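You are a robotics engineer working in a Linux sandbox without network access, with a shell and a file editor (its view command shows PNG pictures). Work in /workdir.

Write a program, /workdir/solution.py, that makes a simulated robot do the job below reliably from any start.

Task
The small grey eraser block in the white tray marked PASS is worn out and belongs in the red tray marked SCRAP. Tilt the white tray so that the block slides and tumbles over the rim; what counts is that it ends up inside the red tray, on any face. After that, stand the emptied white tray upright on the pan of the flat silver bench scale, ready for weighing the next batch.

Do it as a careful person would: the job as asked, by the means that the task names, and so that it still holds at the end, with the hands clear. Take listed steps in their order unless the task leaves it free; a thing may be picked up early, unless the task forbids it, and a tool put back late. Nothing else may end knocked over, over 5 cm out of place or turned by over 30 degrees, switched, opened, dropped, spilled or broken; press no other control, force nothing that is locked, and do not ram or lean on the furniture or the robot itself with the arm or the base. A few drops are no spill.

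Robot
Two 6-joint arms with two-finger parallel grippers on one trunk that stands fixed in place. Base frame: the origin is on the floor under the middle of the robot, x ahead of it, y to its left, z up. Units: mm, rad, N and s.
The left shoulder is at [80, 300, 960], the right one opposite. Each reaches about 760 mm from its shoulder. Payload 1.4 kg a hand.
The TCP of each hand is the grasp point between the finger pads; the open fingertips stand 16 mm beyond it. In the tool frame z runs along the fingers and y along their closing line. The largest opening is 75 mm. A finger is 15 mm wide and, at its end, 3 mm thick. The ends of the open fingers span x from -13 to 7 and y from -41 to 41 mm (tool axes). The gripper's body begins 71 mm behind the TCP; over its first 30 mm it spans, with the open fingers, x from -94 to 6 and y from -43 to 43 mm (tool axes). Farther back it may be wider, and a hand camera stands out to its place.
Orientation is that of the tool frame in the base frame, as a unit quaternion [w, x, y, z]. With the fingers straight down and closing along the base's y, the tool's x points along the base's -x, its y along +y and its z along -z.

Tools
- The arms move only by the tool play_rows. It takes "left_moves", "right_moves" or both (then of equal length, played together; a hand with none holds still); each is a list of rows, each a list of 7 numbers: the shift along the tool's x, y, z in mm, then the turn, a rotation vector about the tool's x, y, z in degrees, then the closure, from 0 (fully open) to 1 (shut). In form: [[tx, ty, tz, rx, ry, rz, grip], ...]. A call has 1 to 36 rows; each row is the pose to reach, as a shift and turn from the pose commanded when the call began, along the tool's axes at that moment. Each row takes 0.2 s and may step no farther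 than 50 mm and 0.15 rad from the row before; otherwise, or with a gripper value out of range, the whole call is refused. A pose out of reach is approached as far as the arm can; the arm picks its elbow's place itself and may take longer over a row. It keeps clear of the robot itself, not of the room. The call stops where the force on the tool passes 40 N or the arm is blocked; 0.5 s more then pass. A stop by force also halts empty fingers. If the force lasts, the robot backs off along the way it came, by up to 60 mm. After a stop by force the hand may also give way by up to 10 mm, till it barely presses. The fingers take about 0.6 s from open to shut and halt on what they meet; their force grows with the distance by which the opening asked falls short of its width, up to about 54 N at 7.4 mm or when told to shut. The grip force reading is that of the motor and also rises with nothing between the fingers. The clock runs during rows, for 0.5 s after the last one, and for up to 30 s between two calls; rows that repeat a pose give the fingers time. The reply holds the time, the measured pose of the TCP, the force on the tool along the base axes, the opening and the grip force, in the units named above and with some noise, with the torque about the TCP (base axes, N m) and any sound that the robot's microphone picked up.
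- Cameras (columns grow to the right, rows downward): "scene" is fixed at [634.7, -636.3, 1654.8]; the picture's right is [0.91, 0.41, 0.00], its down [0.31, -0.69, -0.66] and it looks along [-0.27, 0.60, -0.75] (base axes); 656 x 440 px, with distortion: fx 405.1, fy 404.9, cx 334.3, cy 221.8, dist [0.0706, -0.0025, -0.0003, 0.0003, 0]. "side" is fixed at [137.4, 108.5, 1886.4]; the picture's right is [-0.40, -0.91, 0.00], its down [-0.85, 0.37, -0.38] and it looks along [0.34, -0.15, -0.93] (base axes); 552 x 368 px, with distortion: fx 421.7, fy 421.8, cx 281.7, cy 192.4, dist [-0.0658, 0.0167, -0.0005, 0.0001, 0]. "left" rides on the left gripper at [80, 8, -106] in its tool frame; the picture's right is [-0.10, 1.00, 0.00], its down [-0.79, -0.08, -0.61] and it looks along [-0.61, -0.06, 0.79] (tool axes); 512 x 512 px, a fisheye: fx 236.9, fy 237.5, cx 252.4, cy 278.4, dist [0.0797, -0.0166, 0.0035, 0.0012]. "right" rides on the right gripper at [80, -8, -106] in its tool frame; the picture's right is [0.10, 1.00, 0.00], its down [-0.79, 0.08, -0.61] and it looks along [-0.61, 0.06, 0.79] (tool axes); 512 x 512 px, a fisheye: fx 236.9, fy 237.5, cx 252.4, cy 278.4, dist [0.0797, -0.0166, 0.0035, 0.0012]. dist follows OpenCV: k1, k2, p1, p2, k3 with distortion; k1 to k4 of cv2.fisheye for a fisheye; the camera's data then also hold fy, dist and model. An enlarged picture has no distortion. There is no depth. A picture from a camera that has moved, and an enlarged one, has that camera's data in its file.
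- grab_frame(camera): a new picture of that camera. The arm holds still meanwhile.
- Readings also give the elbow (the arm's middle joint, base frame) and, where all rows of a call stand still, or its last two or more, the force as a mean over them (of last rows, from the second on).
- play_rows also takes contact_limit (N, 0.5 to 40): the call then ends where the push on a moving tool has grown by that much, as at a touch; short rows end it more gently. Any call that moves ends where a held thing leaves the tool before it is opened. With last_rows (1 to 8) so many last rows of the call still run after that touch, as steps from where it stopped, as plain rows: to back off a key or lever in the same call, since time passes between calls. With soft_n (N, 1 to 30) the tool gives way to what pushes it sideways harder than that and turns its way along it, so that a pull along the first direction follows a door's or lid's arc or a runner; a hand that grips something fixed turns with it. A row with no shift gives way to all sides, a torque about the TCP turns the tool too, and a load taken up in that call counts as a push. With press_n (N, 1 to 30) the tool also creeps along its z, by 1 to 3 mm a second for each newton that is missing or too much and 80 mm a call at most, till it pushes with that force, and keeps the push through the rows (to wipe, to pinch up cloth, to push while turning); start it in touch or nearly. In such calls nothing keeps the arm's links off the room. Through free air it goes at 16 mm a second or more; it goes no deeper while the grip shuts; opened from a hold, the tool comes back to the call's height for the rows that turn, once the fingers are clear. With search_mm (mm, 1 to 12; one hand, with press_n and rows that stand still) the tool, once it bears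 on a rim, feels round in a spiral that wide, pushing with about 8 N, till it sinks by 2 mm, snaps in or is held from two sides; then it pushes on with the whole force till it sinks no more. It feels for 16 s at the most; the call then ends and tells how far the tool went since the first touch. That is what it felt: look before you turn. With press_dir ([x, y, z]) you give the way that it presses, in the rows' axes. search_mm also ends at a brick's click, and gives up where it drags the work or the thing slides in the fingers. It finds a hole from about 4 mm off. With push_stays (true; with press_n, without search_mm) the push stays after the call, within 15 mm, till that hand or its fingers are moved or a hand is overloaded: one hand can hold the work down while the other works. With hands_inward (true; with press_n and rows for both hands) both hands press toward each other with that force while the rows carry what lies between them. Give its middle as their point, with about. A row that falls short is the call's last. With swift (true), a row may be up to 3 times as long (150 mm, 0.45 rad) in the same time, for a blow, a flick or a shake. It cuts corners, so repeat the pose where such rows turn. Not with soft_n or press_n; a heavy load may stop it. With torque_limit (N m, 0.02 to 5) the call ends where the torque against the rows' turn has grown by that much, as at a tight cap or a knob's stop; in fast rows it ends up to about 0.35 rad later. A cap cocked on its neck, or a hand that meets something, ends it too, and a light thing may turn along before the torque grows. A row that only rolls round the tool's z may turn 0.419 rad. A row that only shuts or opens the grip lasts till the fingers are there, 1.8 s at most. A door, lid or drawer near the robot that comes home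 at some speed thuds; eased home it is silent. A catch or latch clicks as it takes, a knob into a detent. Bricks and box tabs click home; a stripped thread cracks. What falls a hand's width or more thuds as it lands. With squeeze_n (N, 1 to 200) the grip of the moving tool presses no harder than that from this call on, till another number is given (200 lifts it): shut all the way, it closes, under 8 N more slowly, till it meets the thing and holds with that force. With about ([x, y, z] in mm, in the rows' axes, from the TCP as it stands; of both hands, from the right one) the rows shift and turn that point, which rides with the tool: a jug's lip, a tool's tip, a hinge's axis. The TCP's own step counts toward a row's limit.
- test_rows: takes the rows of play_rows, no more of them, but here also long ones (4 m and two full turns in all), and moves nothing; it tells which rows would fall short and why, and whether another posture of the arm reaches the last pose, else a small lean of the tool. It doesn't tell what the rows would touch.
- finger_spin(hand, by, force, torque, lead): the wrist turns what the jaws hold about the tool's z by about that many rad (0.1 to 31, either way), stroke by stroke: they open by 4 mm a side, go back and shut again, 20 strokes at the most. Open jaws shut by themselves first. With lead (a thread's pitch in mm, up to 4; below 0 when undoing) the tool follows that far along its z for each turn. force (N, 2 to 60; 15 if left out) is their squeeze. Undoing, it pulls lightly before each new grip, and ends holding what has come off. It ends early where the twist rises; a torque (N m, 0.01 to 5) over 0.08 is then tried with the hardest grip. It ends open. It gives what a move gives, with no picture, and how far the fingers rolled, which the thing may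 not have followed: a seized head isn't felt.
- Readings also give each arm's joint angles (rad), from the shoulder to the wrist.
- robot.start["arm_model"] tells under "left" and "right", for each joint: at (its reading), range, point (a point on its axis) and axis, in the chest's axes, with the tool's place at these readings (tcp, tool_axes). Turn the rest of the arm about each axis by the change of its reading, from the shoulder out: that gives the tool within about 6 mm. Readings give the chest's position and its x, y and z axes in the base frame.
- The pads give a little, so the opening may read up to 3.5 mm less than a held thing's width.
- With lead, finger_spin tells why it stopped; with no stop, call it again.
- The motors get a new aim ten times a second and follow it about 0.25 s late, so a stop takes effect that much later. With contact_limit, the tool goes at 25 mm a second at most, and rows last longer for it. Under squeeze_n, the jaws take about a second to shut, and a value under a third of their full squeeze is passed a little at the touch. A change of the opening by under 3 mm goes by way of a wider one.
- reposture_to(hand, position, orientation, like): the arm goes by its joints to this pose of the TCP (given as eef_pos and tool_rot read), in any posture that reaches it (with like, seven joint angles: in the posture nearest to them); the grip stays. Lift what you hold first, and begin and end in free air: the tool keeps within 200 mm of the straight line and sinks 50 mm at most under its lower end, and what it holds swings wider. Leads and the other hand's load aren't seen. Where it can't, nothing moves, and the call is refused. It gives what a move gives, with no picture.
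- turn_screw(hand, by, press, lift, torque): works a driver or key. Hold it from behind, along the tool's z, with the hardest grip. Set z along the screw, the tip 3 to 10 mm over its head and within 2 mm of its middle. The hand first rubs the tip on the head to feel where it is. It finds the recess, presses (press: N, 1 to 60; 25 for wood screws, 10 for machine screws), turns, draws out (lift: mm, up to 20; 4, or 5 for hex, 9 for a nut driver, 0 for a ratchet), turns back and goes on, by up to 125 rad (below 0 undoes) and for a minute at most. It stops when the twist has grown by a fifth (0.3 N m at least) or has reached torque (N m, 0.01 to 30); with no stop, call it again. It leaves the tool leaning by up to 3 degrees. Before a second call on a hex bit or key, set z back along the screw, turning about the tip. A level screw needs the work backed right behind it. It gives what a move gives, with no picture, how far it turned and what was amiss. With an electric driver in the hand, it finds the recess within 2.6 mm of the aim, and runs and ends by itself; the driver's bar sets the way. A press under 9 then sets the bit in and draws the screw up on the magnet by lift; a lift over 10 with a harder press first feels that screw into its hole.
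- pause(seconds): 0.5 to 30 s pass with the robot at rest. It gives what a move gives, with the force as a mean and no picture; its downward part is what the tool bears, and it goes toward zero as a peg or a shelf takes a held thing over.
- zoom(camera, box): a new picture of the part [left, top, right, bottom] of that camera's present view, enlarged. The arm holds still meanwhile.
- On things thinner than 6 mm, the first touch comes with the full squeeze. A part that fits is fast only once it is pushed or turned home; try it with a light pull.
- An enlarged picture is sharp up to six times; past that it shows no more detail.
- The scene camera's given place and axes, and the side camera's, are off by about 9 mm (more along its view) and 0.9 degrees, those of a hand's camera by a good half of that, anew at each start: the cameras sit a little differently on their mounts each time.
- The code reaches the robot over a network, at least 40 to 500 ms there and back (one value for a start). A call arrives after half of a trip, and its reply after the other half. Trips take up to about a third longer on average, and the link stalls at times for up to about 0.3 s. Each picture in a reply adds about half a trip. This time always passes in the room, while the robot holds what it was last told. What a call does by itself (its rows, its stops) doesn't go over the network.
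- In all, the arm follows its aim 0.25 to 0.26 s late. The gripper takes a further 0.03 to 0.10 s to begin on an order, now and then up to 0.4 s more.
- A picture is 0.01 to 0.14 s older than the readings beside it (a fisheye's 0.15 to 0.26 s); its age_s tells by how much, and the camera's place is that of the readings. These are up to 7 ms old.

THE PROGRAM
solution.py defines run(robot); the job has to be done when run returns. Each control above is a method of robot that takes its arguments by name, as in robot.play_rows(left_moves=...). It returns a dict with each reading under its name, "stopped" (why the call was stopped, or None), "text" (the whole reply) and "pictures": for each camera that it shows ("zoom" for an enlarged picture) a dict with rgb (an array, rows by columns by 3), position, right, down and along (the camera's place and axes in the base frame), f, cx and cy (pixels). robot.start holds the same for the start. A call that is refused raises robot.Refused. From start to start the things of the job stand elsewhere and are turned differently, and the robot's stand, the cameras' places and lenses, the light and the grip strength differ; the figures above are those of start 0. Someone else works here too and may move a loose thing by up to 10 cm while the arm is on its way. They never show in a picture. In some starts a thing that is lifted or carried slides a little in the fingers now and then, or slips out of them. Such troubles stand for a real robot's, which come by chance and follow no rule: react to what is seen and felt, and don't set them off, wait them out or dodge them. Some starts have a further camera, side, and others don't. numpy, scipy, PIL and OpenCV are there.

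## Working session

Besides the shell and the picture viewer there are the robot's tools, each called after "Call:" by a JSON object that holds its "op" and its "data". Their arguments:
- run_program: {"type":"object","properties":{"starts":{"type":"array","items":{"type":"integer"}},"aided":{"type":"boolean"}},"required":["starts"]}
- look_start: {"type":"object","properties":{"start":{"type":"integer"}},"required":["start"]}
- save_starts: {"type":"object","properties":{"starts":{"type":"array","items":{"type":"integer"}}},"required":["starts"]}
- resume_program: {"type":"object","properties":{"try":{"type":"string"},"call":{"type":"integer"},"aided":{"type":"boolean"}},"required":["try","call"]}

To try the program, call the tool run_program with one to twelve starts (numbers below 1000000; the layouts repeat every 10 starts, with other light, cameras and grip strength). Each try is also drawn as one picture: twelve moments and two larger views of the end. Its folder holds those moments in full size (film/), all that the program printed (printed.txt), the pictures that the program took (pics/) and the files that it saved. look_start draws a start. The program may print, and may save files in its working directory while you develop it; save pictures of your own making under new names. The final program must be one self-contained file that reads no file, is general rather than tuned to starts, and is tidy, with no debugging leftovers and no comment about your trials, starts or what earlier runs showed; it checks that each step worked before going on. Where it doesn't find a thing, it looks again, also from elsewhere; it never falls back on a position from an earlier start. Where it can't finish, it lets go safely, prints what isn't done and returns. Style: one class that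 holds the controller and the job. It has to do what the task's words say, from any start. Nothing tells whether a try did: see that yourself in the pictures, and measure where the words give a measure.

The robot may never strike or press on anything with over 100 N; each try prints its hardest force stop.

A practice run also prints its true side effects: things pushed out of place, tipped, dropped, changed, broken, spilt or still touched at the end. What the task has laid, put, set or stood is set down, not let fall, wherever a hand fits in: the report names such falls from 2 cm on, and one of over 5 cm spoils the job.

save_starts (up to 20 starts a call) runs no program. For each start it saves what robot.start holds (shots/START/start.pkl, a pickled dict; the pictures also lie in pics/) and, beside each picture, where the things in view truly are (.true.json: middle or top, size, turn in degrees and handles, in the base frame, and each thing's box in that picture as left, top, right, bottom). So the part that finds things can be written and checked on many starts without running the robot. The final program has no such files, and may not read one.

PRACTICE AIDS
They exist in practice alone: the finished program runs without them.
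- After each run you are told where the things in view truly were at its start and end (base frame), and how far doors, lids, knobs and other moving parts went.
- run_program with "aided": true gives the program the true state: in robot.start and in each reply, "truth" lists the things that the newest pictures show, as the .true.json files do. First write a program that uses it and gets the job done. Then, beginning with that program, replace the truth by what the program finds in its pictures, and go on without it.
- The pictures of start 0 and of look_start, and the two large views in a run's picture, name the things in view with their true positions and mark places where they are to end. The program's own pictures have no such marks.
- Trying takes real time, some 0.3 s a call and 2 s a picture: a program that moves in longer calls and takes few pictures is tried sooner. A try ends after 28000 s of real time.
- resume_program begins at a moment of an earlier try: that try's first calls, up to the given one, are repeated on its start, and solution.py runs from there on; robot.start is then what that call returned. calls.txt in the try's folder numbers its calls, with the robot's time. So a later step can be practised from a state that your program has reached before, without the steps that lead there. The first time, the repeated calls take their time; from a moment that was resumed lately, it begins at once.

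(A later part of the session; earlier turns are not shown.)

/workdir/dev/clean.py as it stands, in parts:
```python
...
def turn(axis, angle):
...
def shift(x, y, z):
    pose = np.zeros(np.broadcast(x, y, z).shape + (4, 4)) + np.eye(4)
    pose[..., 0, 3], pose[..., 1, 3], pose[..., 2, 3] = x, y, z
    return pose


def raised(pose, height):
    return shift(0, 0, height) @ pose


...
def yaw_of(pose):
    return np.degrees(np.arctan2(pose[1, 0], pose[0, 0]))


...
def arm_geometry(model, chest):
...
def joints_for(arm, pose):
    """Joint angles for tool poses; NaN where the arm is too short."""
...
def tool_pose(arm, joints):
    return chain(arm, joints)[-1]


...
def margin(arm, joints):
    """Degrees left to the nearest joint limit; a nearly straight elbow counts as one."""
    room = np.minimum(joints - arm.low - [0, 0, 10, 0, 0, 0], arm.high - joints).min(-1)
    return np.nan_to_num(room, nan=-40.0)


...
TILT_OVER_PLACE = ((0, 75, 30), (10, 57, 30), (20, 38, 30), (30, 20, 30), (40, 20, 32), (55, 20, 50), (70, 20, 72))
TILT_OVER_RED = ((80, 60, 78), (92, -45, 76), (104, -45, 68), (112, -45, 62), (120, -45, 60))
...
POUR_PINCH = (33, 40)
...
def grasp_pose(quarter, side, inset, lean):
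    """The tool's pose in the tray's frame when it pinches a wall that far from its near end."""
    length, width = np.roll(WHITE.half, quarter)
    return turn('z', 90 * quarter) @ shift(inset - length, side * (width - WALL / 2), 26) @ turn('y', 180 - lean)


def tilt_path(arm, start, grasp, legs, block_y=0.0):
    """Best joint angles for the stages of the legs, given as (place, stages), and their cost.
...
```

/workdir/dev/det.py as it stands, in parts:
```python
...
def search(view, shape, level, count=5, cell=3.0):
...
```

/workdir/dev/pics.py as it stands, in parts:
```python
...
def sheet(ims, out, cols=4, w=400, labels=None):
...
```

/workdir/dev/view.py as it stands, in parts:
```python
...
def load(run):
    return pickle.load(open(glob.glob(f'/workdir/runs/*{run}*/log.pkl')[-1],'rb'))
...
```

View /workdir/runs/020_start104/film.png

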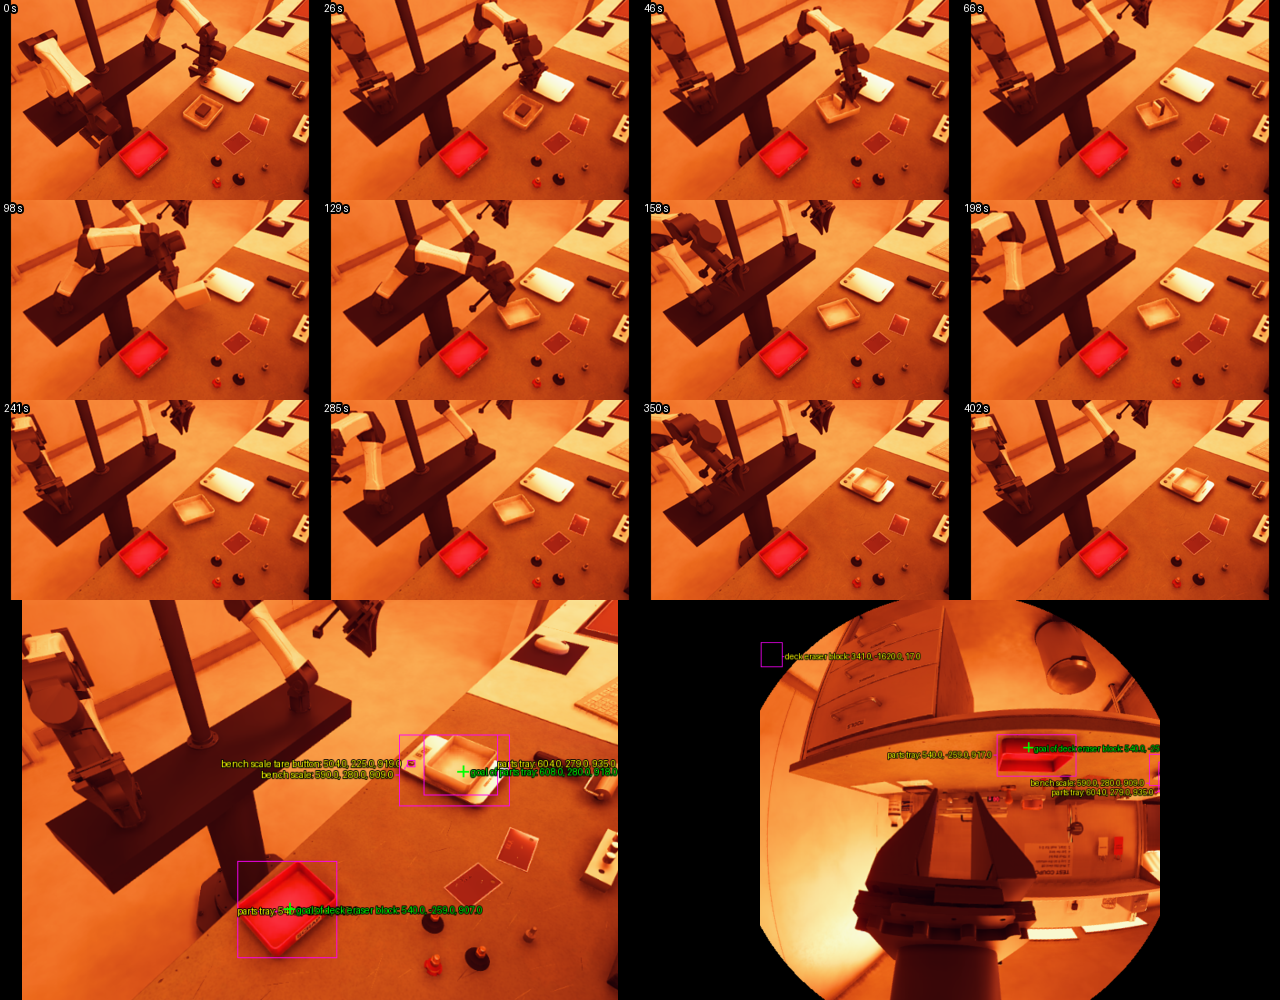

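```bash
cd /workdir && cat > /tmp/p.py <<'EOF'
import sys
a=sys.argv[1:]; sys.argv=['x']
exec(open('/workdir/dev/view.py').read().split("if __name__")[0])
import re
L=load(a[0])['log']; E=[e for e in L if e['kind']=='pic' and float(a[1])<=e['t']<=float(a[2]) and re.search(a[3],e['cam']+(' zoom ' if e['zoom'] else ' full ')+e['where'])]
print(len(E)); E=E[:20]
sheet([e['pic']['rgb'] for e in E],'/tmp/a.png',cols=4,w=480,labels=[f"{e['t']} {e['cam']} {e['where'][:40]}" for e in E])
EOF
python3 /tmp/p.py 020_start104 9 106 'zoom|left|right'
```

```text
15
```

View /tmp/a.png

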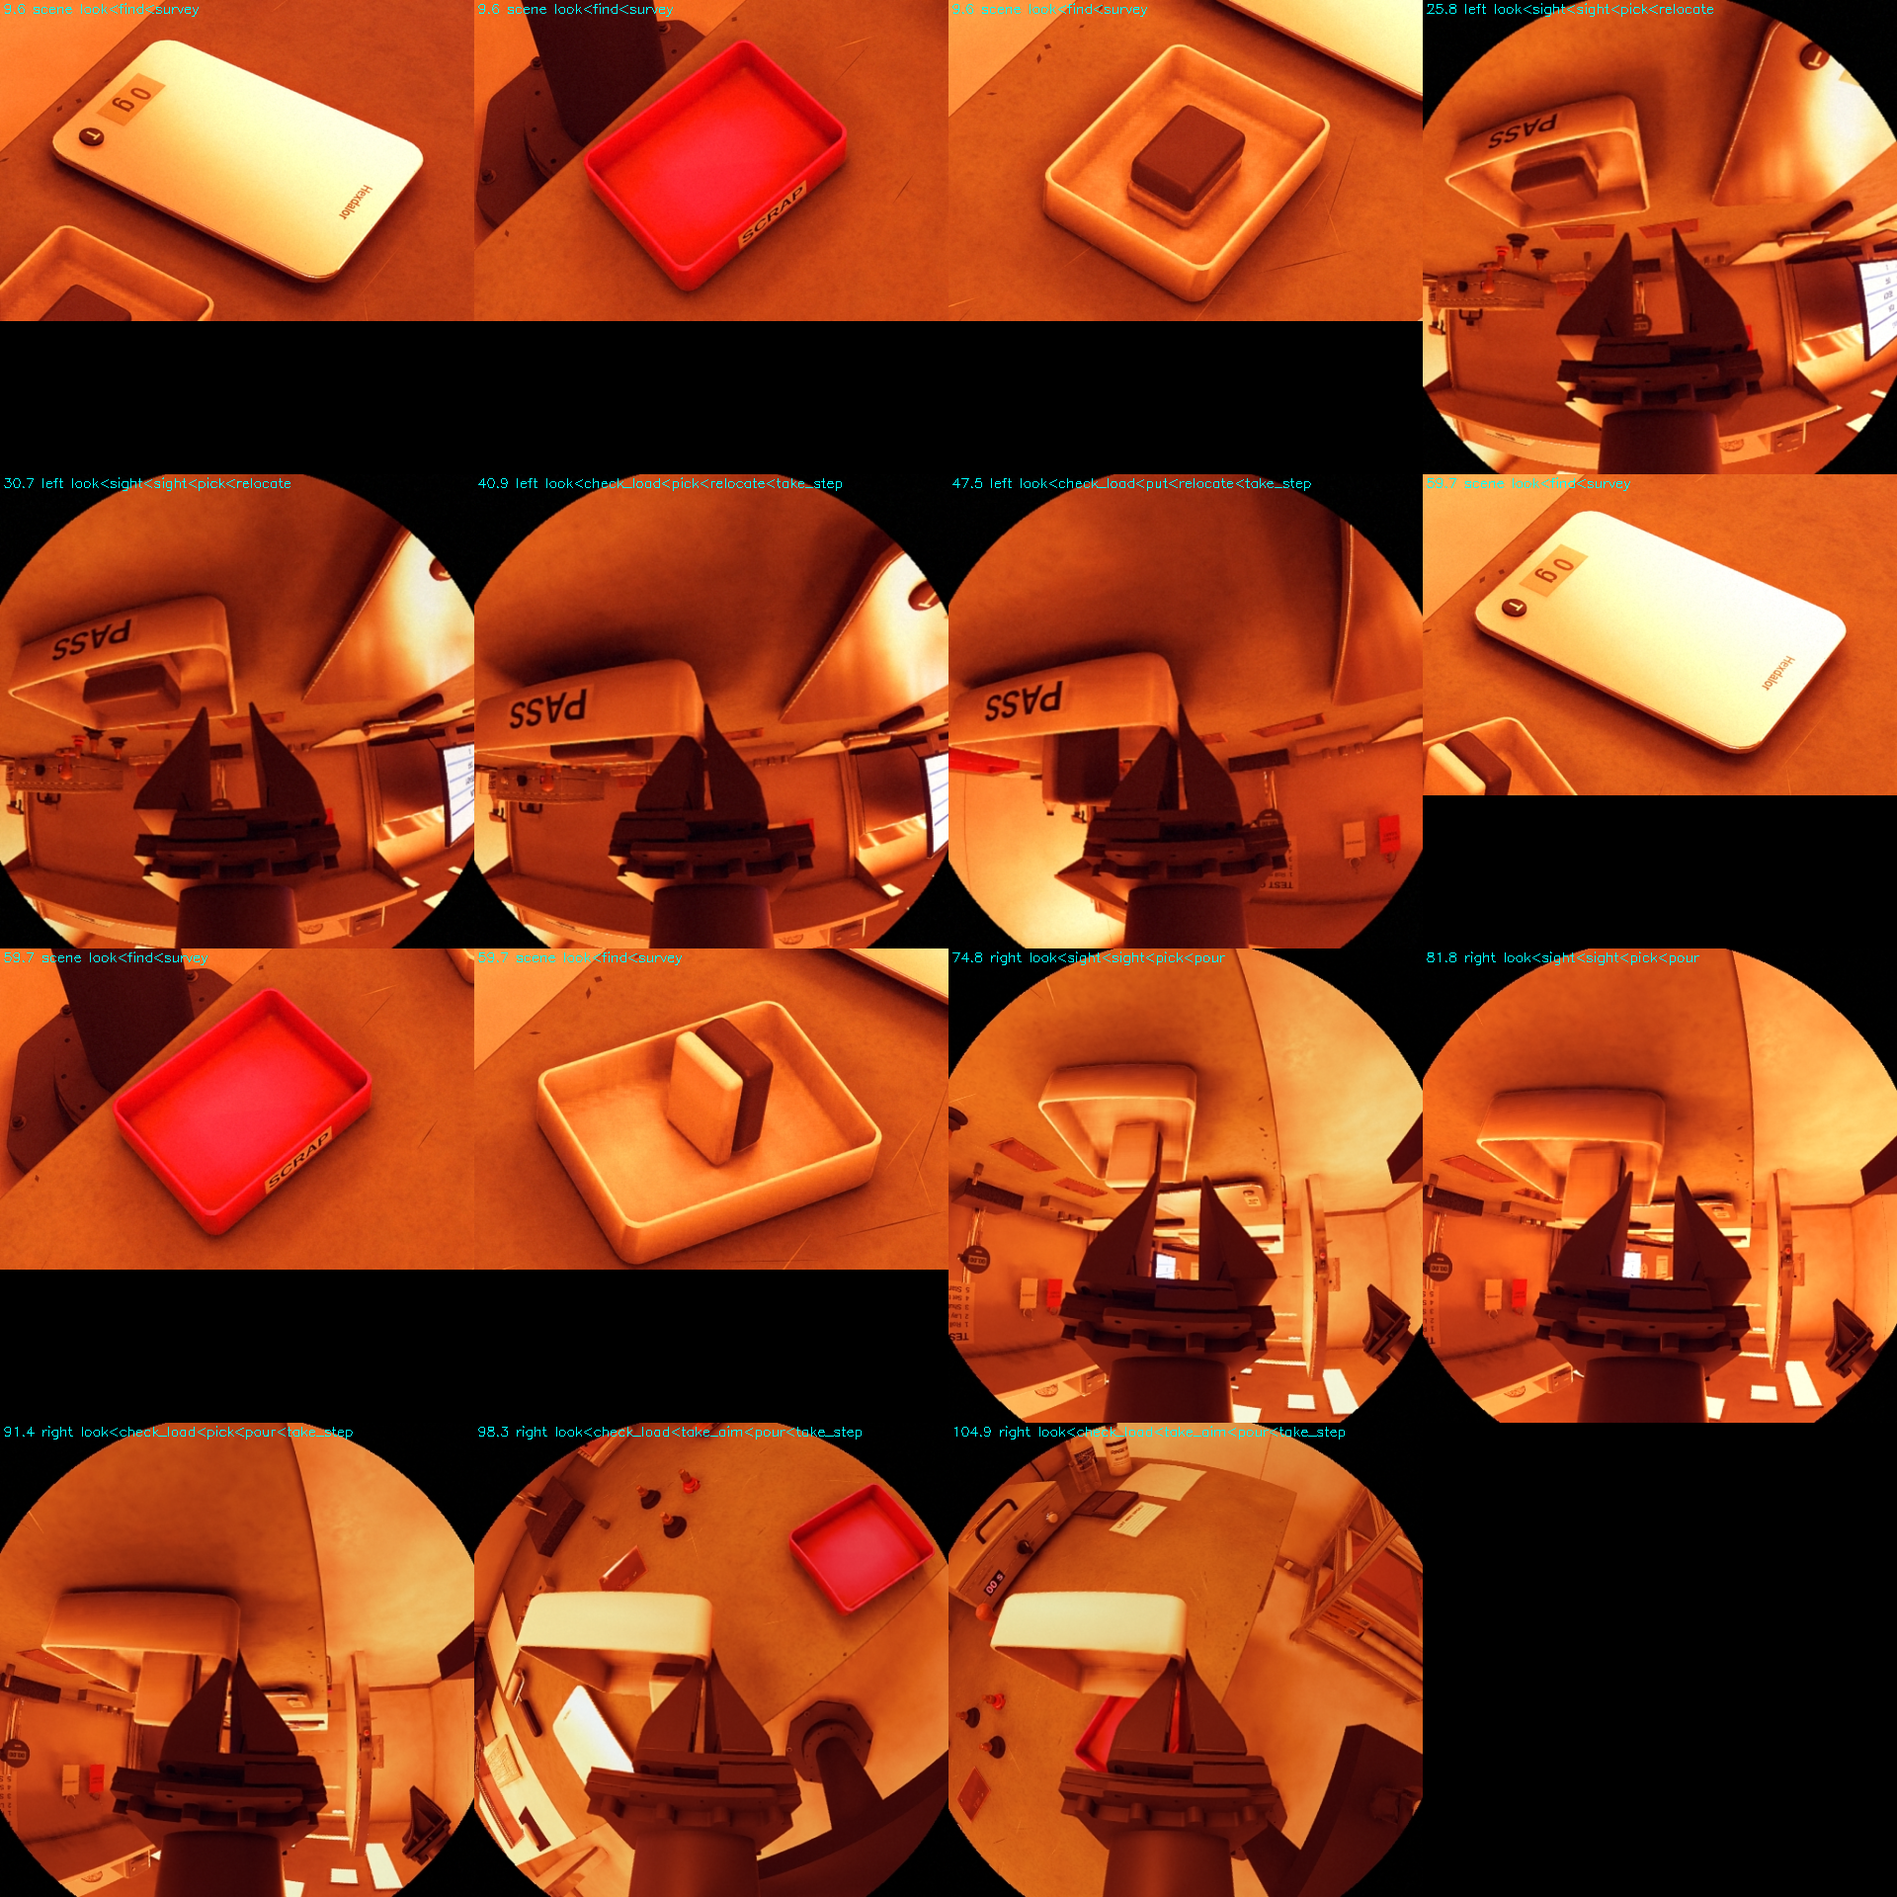

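```bash
cd /workdir && cat /tmp/t9.py | head -60; cat > /tmp/u1.py <<'EOF'
import sys,pickle
exec(open('/workdir/dev/clean.py').read())
np.set_printoptions(precision=0,suppress=True,linewidth=200)
st=pickle.load(open('/workdir/shots/0/start.pkl','rb'))
arm=arm_geometry(st['arm_model']['right'],np.array(st['chest position']))
print(arm.low,arm.high,arm.links,arm.hand,arm.base)
LAY={0:((500,50),(542,-292)),2:((500,0),(602,-306)),3:((500,0),(486,-238)),4:((572,24),(540,-259)),5:((500,-100),(484,-443)),6:((500,-100),(439,-288)),7:((500,-50),(497,-381)),8:((500,0),(562,-283)),9:((450,0),(379,-252))}
grasp=grasp_pose(0,1,*POUR_PINCH)
for k in (0,9,2):
    w,r=LAY[k]
    start=shift(*w,900)@turn('z',90 if k!=4 else 135)
    j=joints_for(arm,raised(start,30)@grasp)
    path,cost=tilt_path(arm,j,grasp,[(start,TILT_OVER_PLACE),(shift(*r,900),TILT_OVER_RED)])
    print('L',k,round(cost))
    for q,s in zip(path,TILT_OVER_PLACE+TILT_OVER_RED):
        T=tool_pose(arm,q)@inv(grasp); print(s,q,round(float(margin(arm,q))),'head',round(yaw_of(T@turn('z',90))-90),'roll',round(np.degrees(np.arcsin(T[2,1]))))
EOF
python3 /tmp/u1.py
```

```text
# plan-level simulation over many placements
exec(open('/workdir/dev/view.py').read().split("if __name__")[0])
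import time
D=load('011_start44'); L=D['log']
class R: start=D['start']; Refused=KeyError
pic=[e for e in L if e['kind']=='pic' and not e['zoom'] and e['cam']=='side'][0]['pic']
base=make_view(pic,np.eye(4),np.array([[0,0,0,1.]]))
def synth(x0,y0):
    im=np.full(pic['rgb'].shape[:2],4.0,np.float32)
    def poly(P,v): cv2.fillPoly(im,[project(base,np.array(P,float)).round().astype(np.int32)],v)
    poly([(100,-600,900),(x0-115,-600,900),(x0-115,600,900),(100,600,900)],5.)
    for dx,dy,r in ((160,-160,22),(200,-230,18),(250,-170,22),(180,-40,45),(210,100,40)): poly(np.array([x0+dx,y0+dy,900])+r*circle(),3.)
    return dict(base,light=cv2.GaussianBlur(im,(0,0),.7))
rng=np.random.default_rng(int(sys.argv[1]))
for i in range(int(sys.argv[2])):
    x0,y0=rng.choice([450,500,550,600,650],p=[.2,.3,.2,.2,.1]),rng.choice([-150,-100,-50,0,50,100])
    a=np.radians(rng.uniform(-20,20)); r=rng.uniform(200,350); red=shift(x0+r*np.sin(a),y0-r*np.cos(a),900)@turn('z',rng.uniform(0,180))
    j=TrayJob(R); v=synth(x0,y0); mk=lambda p,b=None: SimpleNamespace(camera='side',view=v,place=p,sighted=None,block=b)
    j.found={RED:mk(red),SCALE:mk(shift(x0-10,y0+230,900)),WHITE:mk(shift(x0,y0,900)@turn('z',90),np.zeros(2))}
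    out=[]
    def nudge():
        for _ in range(50):
            a=rng.uniform(0,6.3); r=rng.uniform(30,100); p=shift(r*np.cos(a),r*np.sin(a),0)@j.place_of(WHITE)@turn('z',rng.uniform(-20,20))
            pts=ring(WHITE,p,3)
            if p[0,3]>x0-60 and not any(covers(s,j.place_of(s),pts).any() for s in (RED,SCALE)): j.found[WHITE].place=p; out.append(f'N({p[0,3]:.0f},{p[1,3]:.0f})'); return
    def rel(h,t,g,goal): j.found[WHITE].place=goal; out.append(f'R{h[0]}')
    def pour(h,t,g): j.poured=True; j.found[WHITE].block=None; out.append(f'P{h[0]}')
    def weigh(h,t,g,goal): j.set_on_pan=True; out.append(f'W{h[0]}')
    j.relocate=rel; t=time.time(); k=rng.integers(3)
    if k==0: nudge()
    while not j.poured and len(out)<6 and j.take_step(j.plan_pour,pour): pass
    if k==1: nudge()
    while j.poured and not j.set_on_pan and len(out)<9 and j.take_step(j.plan_weighing,weigh): pass
    if not j.set_on_pan or len(out)>3 or time.time()-t>15: print('OK  ' if j.set_on_pan else 'FAIL',x0,y0,red[:2,3].round(),*out,round(time.time()-t),flush=True)
[-147. -177.   12.  -73.  -87. -117.] [172.  27. 160. 101.  87. 117.] [np.float64(20.000249998437525), np.float64(263.95764811802684), np.float64(252.19970261679532), np.float64(73.97282443615964)] [ 44.   0. 166.] [  60. -300.  960.]
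L 0 328
(0, 75, 30) [ 31. -53.  51.  71.  35. -57.] 29 head -266 roll 0
(10, 57, 30) [ 33. -51.  40.  84.  25. -54.] 17 head -270 roll 0
(20, 38, 30) [ 35. -49.  31.  93.  14. -54.] 8 head -270 roll -4
(30, 20, 30) [ 36. -52.  33.  94.   4. -66.] 7 head -258 roll -12
(40, 20, 32) [ 37. -52.  31.  95.  -3. -81.] 6 head -242 roll -16
(55, 20, 50) [ 41. -58.  39.  88. -14. -93.] 13 head -226 roll -20
(70, 20, 72) [  44.  -59.   40.   86.  -25. -107.] 10 head -210 roll -16
(80, 60, 78) [  20.  -71.   57.   94.  -39. -106.] 7 head -238 roll 0
(92, -45, 76) [  12.  -66.   59.   83.  -50. -109.] 8 head -246 roll 0
(104, -45, 68) [  17.  -67.   71.   73.  -63. -105.] 12 head -246 roll 0
(112, -45, 62) [  20.  -66.   77.   68.  -72. -102.] 15 head -246 roll 0
(120, -45, 60) [  22.  -64.   81.   63.  -80. -100.] 7 head -246 roll 0
L 9 280
(0, 75, 30) [ 28. -69.  75.  65.  36. -60.] 35 head -266 roll 0
(10, 57, 30) [ 29. -67.  65.  78.  27. -61.] 22 head -266 roll 0
(20, 38, 30) [ 31. -67.  59.  86.  17. -66.] 14 head -262 roll -4
(30, 20, 30) [ 32. -66.  54.  91.   7. -74.] 10 head -254 roll -8
(40, 20, 32) [ 34. -66.  53.  91.  -1. -88.] 9 head -238 roll -12
(55, 20, 50) [ 39. -67.  50.  93. -13. -99.] 8 head -222 roll -12
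(70, 20, 72) [  45.  -73.   58.   85.  -26. -106.] 11 head -210 roll -12
(80, 60, 78) [  38. -108.   94.   95.  -39. -103.] 6 head -222 roll 0
(92, -45, 76) [ 28. -99.  96.  89. -52. -90.] 11 head -242 roll -4
(104, -45, 68) [ 36. -94. 102.  90. -64. -82.] 11 head -238 roll 0
(112, -45, 62) [ 39. -94. 110.  85. -72. -79.] 15 head -234 roll 0
(120, -45, 60) [ 42. -93. 117.  79. -80. -77.] 7 head -230 roll 0
L 2 257
(0, 75, 30) [ 25. -58.  59.  73.  37. -64.] 28 head -266 roll 0
(10, 57, 30) [ 27. -57.  50.  82.  26. -60.] 18 head 90 roll 0
(20, 38, 30) [ 30. -58.  45.  89.  15. -59.] 12 head 90 roll -4
(30, 20, 30) [ 32. -56.  40.  95.   5. -62.] 6 head -266 roll -8
(40, 20, 32) [ 34. -55.  35.  98.  -3. -77.] 3 head -250 roll -12
(55, 20, 50) [ 38. -59.  39.  94. -16. -88.] 7 head -234 roll -16
(70, 20, 72) [  42.  -60.   38.   94.  -28. -101.] 7 head -218 roll -12
(80, 60, 78) [  16.  -60.   41.   94.  -39. -100.] 7 head -246 roll -8
(92, -45, 76) [   9.  -53.   39.   87.  -50. -107.] 10 head -250 roll -4
(104, -45, 68) [  14.  -51.   45.   84.  -63. -104.] 13 head -250 roll 0
(112, -45, 62) [  16.  -51.   53.   77.  -72. -102.] 15 head -250 roll 0
(120, -45, 60) [  18.  -50.   59.   71.  -80. -100.] 7 head -250 roll 0
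```

```bash
cd /workdir && cat > /tmp/u2.py <<'EOF'
import sys,pickle
exec(open('/workdir/dev/clean.py').read())
np.set_printoptions(precision=0,suppress=True,linewidth=200)
st=pickle.load(open('/workdir/shots/0/start.pkl','rb'))
arm=arm_geometry(st['arm_model']['right'],np.array(st['chest position']))
LAY={0:((500,50),(542,-292)),2:((500,0),(602,-306)),3:((500,0),(486,-238)),4:((572,24),(540,-259)),5:((500,-100),(484,-443)),6:((500,-100),(439,-288)),7:((500,-50),(497,-381)),8:((500,0),(562,-283)),9:((450,0),(379,-252)),10:((500,0),(660,-280))}
grasp=grasp_pose(0,1,*POUR_PINCH)
def go(P,R,show=()):
    out=[]
    for k,(w,r) in LAY.items():
        start=shift(*w,900)@turn('z',90 if k!=4 else 135)
        j=joints_for(arm,raised(start,30)@grasp)
        path,cost=tilt_path(arm,j,grasp,[(start,P),(shift(*r,900),R)])
        T=tool_pose(arm,path)@inv(grasp); rolls=np.degrees(np.arcsin(T[:,2,1])); m=margin(arm,path); n=len(P)
        out.append(f"{k}:{cost:.0f}/{m[n-1]:.0f},{m[n]:.0f}/{rolls[n-1]:.0f},{rolls[n]:.0f}")
        if k in show:
            for q,s,t,ro in zip(path,P+R,T,rolls): print('   ',s,q,round(float(margin(arm,q))),'head',round(yaw_of(t@turn('z',90))-90)%360,'roll',round(ro))
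    print(P[-1],R[0],' '.join(out))
go(TILT_OVER_PLACE,TILT_OVER_RED)
for t,h in ((55,56),(58,60),(60,60),(60,66),(62,66),(65,68)):
    go(TILT_OVER_PLACE[:5]+((50,20,44),(t,20,h)),((t,-45,h),(77,-45,72))+TILT_OVER_RED[1:],show=(2,9) if (t,h)==(60,60) else ())
EOF
python3 /tmp/u2.py
```

```text
(70, 20, 72) (80, 60, 78) 0:328/10,7/-16,0 2:257/7,7/-12,-8 3:275/15,8/-16,-0 4:nan/-22,-22/0,0 5:200/9,7/-8,-0 6:207/14,8/-12,-0 7:220/10,7/-12,0 8:252/11,11/-12,-4 9:280/11,6/-12,-0 10:338/11,7/-12,-12
(55, 20, 56) (55, -45, 56) 0:401/14,7/-20,-12 2:348/9,5/-16,-16 3:317/10,6/-16,-8 4:nan/-22,-22/0,0 5:276/8,8/-12,-12 6:243/8,7/-12,-8 7:288/7,5/-12,-8 8:331/9,12/-16,-16 9:313/13,7/-16,-8 10:468/7,5/-16,-24
(58, 20, 60) (58, -45, 60) 0:395/15,8/-20,-12 2:343/8,5/-16,-16 3:308/10,7/-16,-8 4:nan/-22,-22/0,0 5:271/9,9/-12,-12 6:235/8,8/-12,-8 7:278/8,6/-12,-8 8:325/10,5/-16,-12 9:300/9,5/-16,-4 10:478/8,4/-16,-24
    (0, 75, 30) [ 25. -58.  59.  73.  37. -64.] 28 head 94 roll 0
    (10, 57, 30) [ 27. -57.  50.  82.  26. -60.] 18 head 90 roll 0
    (20, 38, 30) [ 30. -58.  45.  89.  15. -59.] 12 head 90 roll -4
    (30, 20, 30) [ 32. -56.  40.  95.   5. -62.] 6 head 94 roll -8
    (40, 20, 32) [ 34. -55.  35.  98.  -3. -77.] 3 head 110 roll -12
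    (50, 20, 44) [ 35. -60.  41.  92. -10. -91.] 9 head 126 roll -16
    (60, 20, 60) [  36.  -58.   35.   94.  -15. -111.] 6 head 146 roll -12
    (60, -45, 60) [  -5.  -56.   33.   93.  -16. -103.] 8 head 98 roll -16
    (77, -45, 72) [   3.  -56.   37.   88.  -33. -106.] 11 head 106 roll -12
    (92, -45, 76) [   9.  -53.   39.   87.  -50. -107.] 10 head 110 roll -4
    (104, -45, 68) [  14.  -51.   45.   84.  -63. -104.] 13 head 110 roll 0
    (112, -45, 62) [  16.  -51.   53.   77.  -72. -102.] 15 head 110 roll 0
    (120, -45, 60) [  18.  -50.   59.   71.  -80. -100.] 7 head 110 roll 0
    (0, 75, 30) [ 28. -69.  75.  65.  36. -60.] 35 head 94 roll 0
    (10, 57, 30) [ 29. -67.  65.  78.  27. -61.] 22 head 94 roll 0
    (20, 38, 30) [ 31. -67.  59.  86.  17. -66.] 14 head 98 roll -4
    (30, 20, 30) [ 32. -66.  54.  91.   7. -74.] 10 head 106 roll -8
    (40, 20, 32) [ 34. -66.  53.  91.  -1. -88.] 9 head 122 roll -12
    (50, 20, 44) [ 37. -66.  49.  94.  -9. -97.] 7 head 134 roll -12
    (60, 20, 60) [  40.  -69.   52.   90.  -16. -106.] 11 head 146 roll -12
    (60, -45, 60) [   2.  -95.   80.   95.  -18. -108.] 6 head 110 roll -4
    (77, -45, 72) [  16.  -95.   84.   92.  -36. -105.] 9 head 118 roll 0
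    (92, -45, 76) [ 28. -95.  92.  93. -52. -90.] 8 head 118 roll 0
    (104, -45, 68) [ 36. -94. 102.  90. -64. -82.] 11 head 122 roll 0
    (112, -45, 62) [ 39. -94. 110.  85. -72. -79.] 15 head 126 roll 0
    (120, -45, 60) [ 42. -93. 117.  79. -80. -77.] 7 head 130 roll 0
(60, 20, 60) (60, -45, 60) 0:392/16,8/-20,-12 2:332/6,8/-12,-16 3:303/11,8/-16,-8 4:nan/-22,-22/0,0 5:265/9,6/-12,-8 6:228/9,6/-12,-4 7:271/9,7/-12,-8 8:313/6,7/-12,-12 9:292/11,6/-12,-4 10:465/6,5/-12,-24
(60, 20, 66) (60, -45, 66) 0:393/14,7/-20,-12 2:346/9,6/-16,-16 3:306/11,7/-16,-8 4:nan/-22,-22/0,0 5:269/8,8/-12,-12 6:233/9,7/-12,-8 7:277/7,6/-12,-8 8:323/9,10/-16,-16 9:300/10,5/-16,-4 10:480/7,17/-16,-28
(62, 20, 66) (62, -45, 66) 0:390/15,8/-20,-12 2:331/6,7/-12,-16 3:301/12,8/-16,-8 4:nan/-22,-22/0,0 5:264/6,7/-8,-8 6:227/10,6/-12,-4 7:271/7,7/-12,-8 8:312/6,8/-12,-12 9:291/7,5/-12,-4 10:477/6,4/-12,-24
(65, 20, 68) (65, -45, 68) 0:379/8,5/-16,-8 2:323/8,8/-12,-16 3:298/14,8/-16,-8 4:nan/-22,-22/0,0 5:255/7,9/-8,-8 6:221/12,7/-12,-4 7:267/8,9/-12,-8 8:302/8,7/-12,-12 9:279/8,7/-12,-4 10:454/8,6/-12,-24
```

```bash
cd /workdir && ls && ls dev && cat dev/build.sh && wc -l dev/*.py && cat dev/plan.py
```

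```text
dev
pics
runs
shots
solution.py
start0
all.py
base.py
build.sh
clean.py
ctl2.py
ctl3.py
det.py
job.py
kin.py
lib.py
log.py
mont.py
pics.py
plan.py
plan1.py
sum.py
view.py
vis.py
#!/bin/bash
cd /workdir; cat dev/lib.py dev/plan.py dev/job.py > dev/clean.py
if [ "$1" = final ]; then cp dev/clean.py solution.py; else cat dev/clean.py dev/log.py > solution.py; fi
python3 -c "import ast;ast.parse(open('solution.py').read())"; wc -l solution.py
     8 dev/all.py
    70 dev/base.py
  1031 dev/clean.py
    14 dev/ctl2.py
   138 dev/ctl3.py
    35 dev/det.py
   470 dev/job.py
    54 dev/kin.py
   481 dev/lib.py
    65 dev/log.py
    14 dev/mont.py
    17 dev/pics.py
    80 dev/plan.py
    45 dev/plan1.py
    16 dev/sum.py
    22 dev/view.py
   150 dev/vis.py
  2710 total


# ---------------------------------------------------------------- planning

# Stages of the pour: tilt, how far the low rim lies ahead of the place's middle, and the height of
# the tray's lowest corner. The wrist can't lift a level tray high, so it is first tilted over its
# own place; the wall holds the block back until the last stage.
TILT_OVER_PLACE = ((0, 75, 30), (10, 57, 30), (20, 38, 30), (30, 20, 30), (40, 20, 32), (55, 20, 50), (70, 20, 72))
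TILT_OVER_RED = ((80, 60, 78), (92, -45, 76), (104, -45, 68), (112, -45, 62), (120, -45, 60))
# Pinches as (inset, lean); leaning farther reaches farther, but brings the hand's camera down to the bench.
POUR_PINCH = (33, 40)
CARRY_PINCHES = ((50, 10), (50, 20), (50, 30), (50, 40), (33, 40), (33, 45))


def grasp_pose(quarter, side, inset, lean):
    """The tool's pose in the tray's frame when it pinches a wall that far from its near end."""
    length, width = np.roll(WHITE.half, quarter)
    return turn('z', 90 * quarter) @ shift(inset - length, side * (width - WALL / 2), 26) @ turn('y', 180 - lean)


def tilt_path(arm, start, grasp, legs, block_y=0.0):
    """Best joint angles for the stages of the legs, given as (place, stages), and their cost.

    The tray may yaw and roll to keep the wrist off its limits; dynamic programming picks how.
    """
    tray = tool_pose(arm, start) @ inv(grasp)
    heading = yaw_of(tray @ turn('z', 90)) - 90
    yaws, rolls = (a.ravel() for a in np.meshgrid(heading + np.arange(-72, 73, 4), np.arange(-28, 29, 4)))
    forward = turn('z', yaws)[:, :2, 0]
    layers, links, cost = [start[None]], [], np.zeros(1)
    for place, stages in legs:
        for tilt, ahead, height in stages:
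            poses = turn('z', yaws) @ turn('x', rolls) @ turn('y', tilt)
            poses[:, :2, 3] = place[:2, 3] + ahead * forward - (poses[:, :3, :3] @ [75, block_y, 35])[:, :2]
            poses[:, 2, 3] = BENCH + height - (poses[:, 2, :3] @ TRAY_CORNERS.T).min(1)
            joints = joints_for(arm, poses @ grasp)
            room = margin(arm, joints)
            own = np.maximum(8 - room, 0) ** 2 + 20 * np.minimum(room, 0) ** 2
            own += rolls ** 2 * (0.1 if 40 < tilt < 100 else 0.3)
            joints = np.nan_to_num(joints)
            totals = cost + 0.03 * np.sum((joints[:, None] - layers[-1]) ** 2, -1)
            layers.append(joints)
            links.append(totals.argmin(1))
            cost = totals.min(1) + own
    path, index = [], cost.argmin()
    for joints, link in zip(layers[:0:-1], links[::-1]):
        path.insert(0, joints[index])
        index = link[index]
    return np.array(path), cost.min()


def carry_poses(start, goal):
    """Tray poses from above the start to above the goal."""
    way = np.linspace(0, 1, 5)
    spin = (yaw_of(goal) - yaw_of(start) + 180) % 360 - 180
    x, y = np.linspace(start[:2, 3], goal[:2, 3], len(way)).T
    return shift(x, y, BENCH + CARRY_HEIGHT) @ turn('z', yaw_of(start) + way * spin)


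def pan_pose(scale):
    """Where the tray is to stand: in the middle of the pan, lengthwise across the scale."""
    return scale @ shift(*PAN_MIDDLE) @ turn('z', 90)


def covers(shape, pose, points, outset=0.0):
    return np.all(np.abs(apply(inv(pose), points)[..., :2]) < np.add(shape.half, outset), -1)


def intrusion(tool, obstacles):
    """How far the opened gripper or its camera would reach into any of the (shape, pose) boxes."""
    spheres = np.vstack([gripper_spheres(tool, OPENING * (1 - AJAR)), [*apply(tool, HAND_CAMERA), 26]])
    depths = [0.0]
    for shape, pose in obstacles:
        outside = np.abs(apply(inv(pose), spheres[:, :3])) - (*shape.half, shape.height)
        depths.append(np.max(spheres[:, 3] - norm(np.maximum(outside, 0), axis=1)))
    return max(depths)


def holds_wall(gap):
    return 0.7 < gap < 7.0
```

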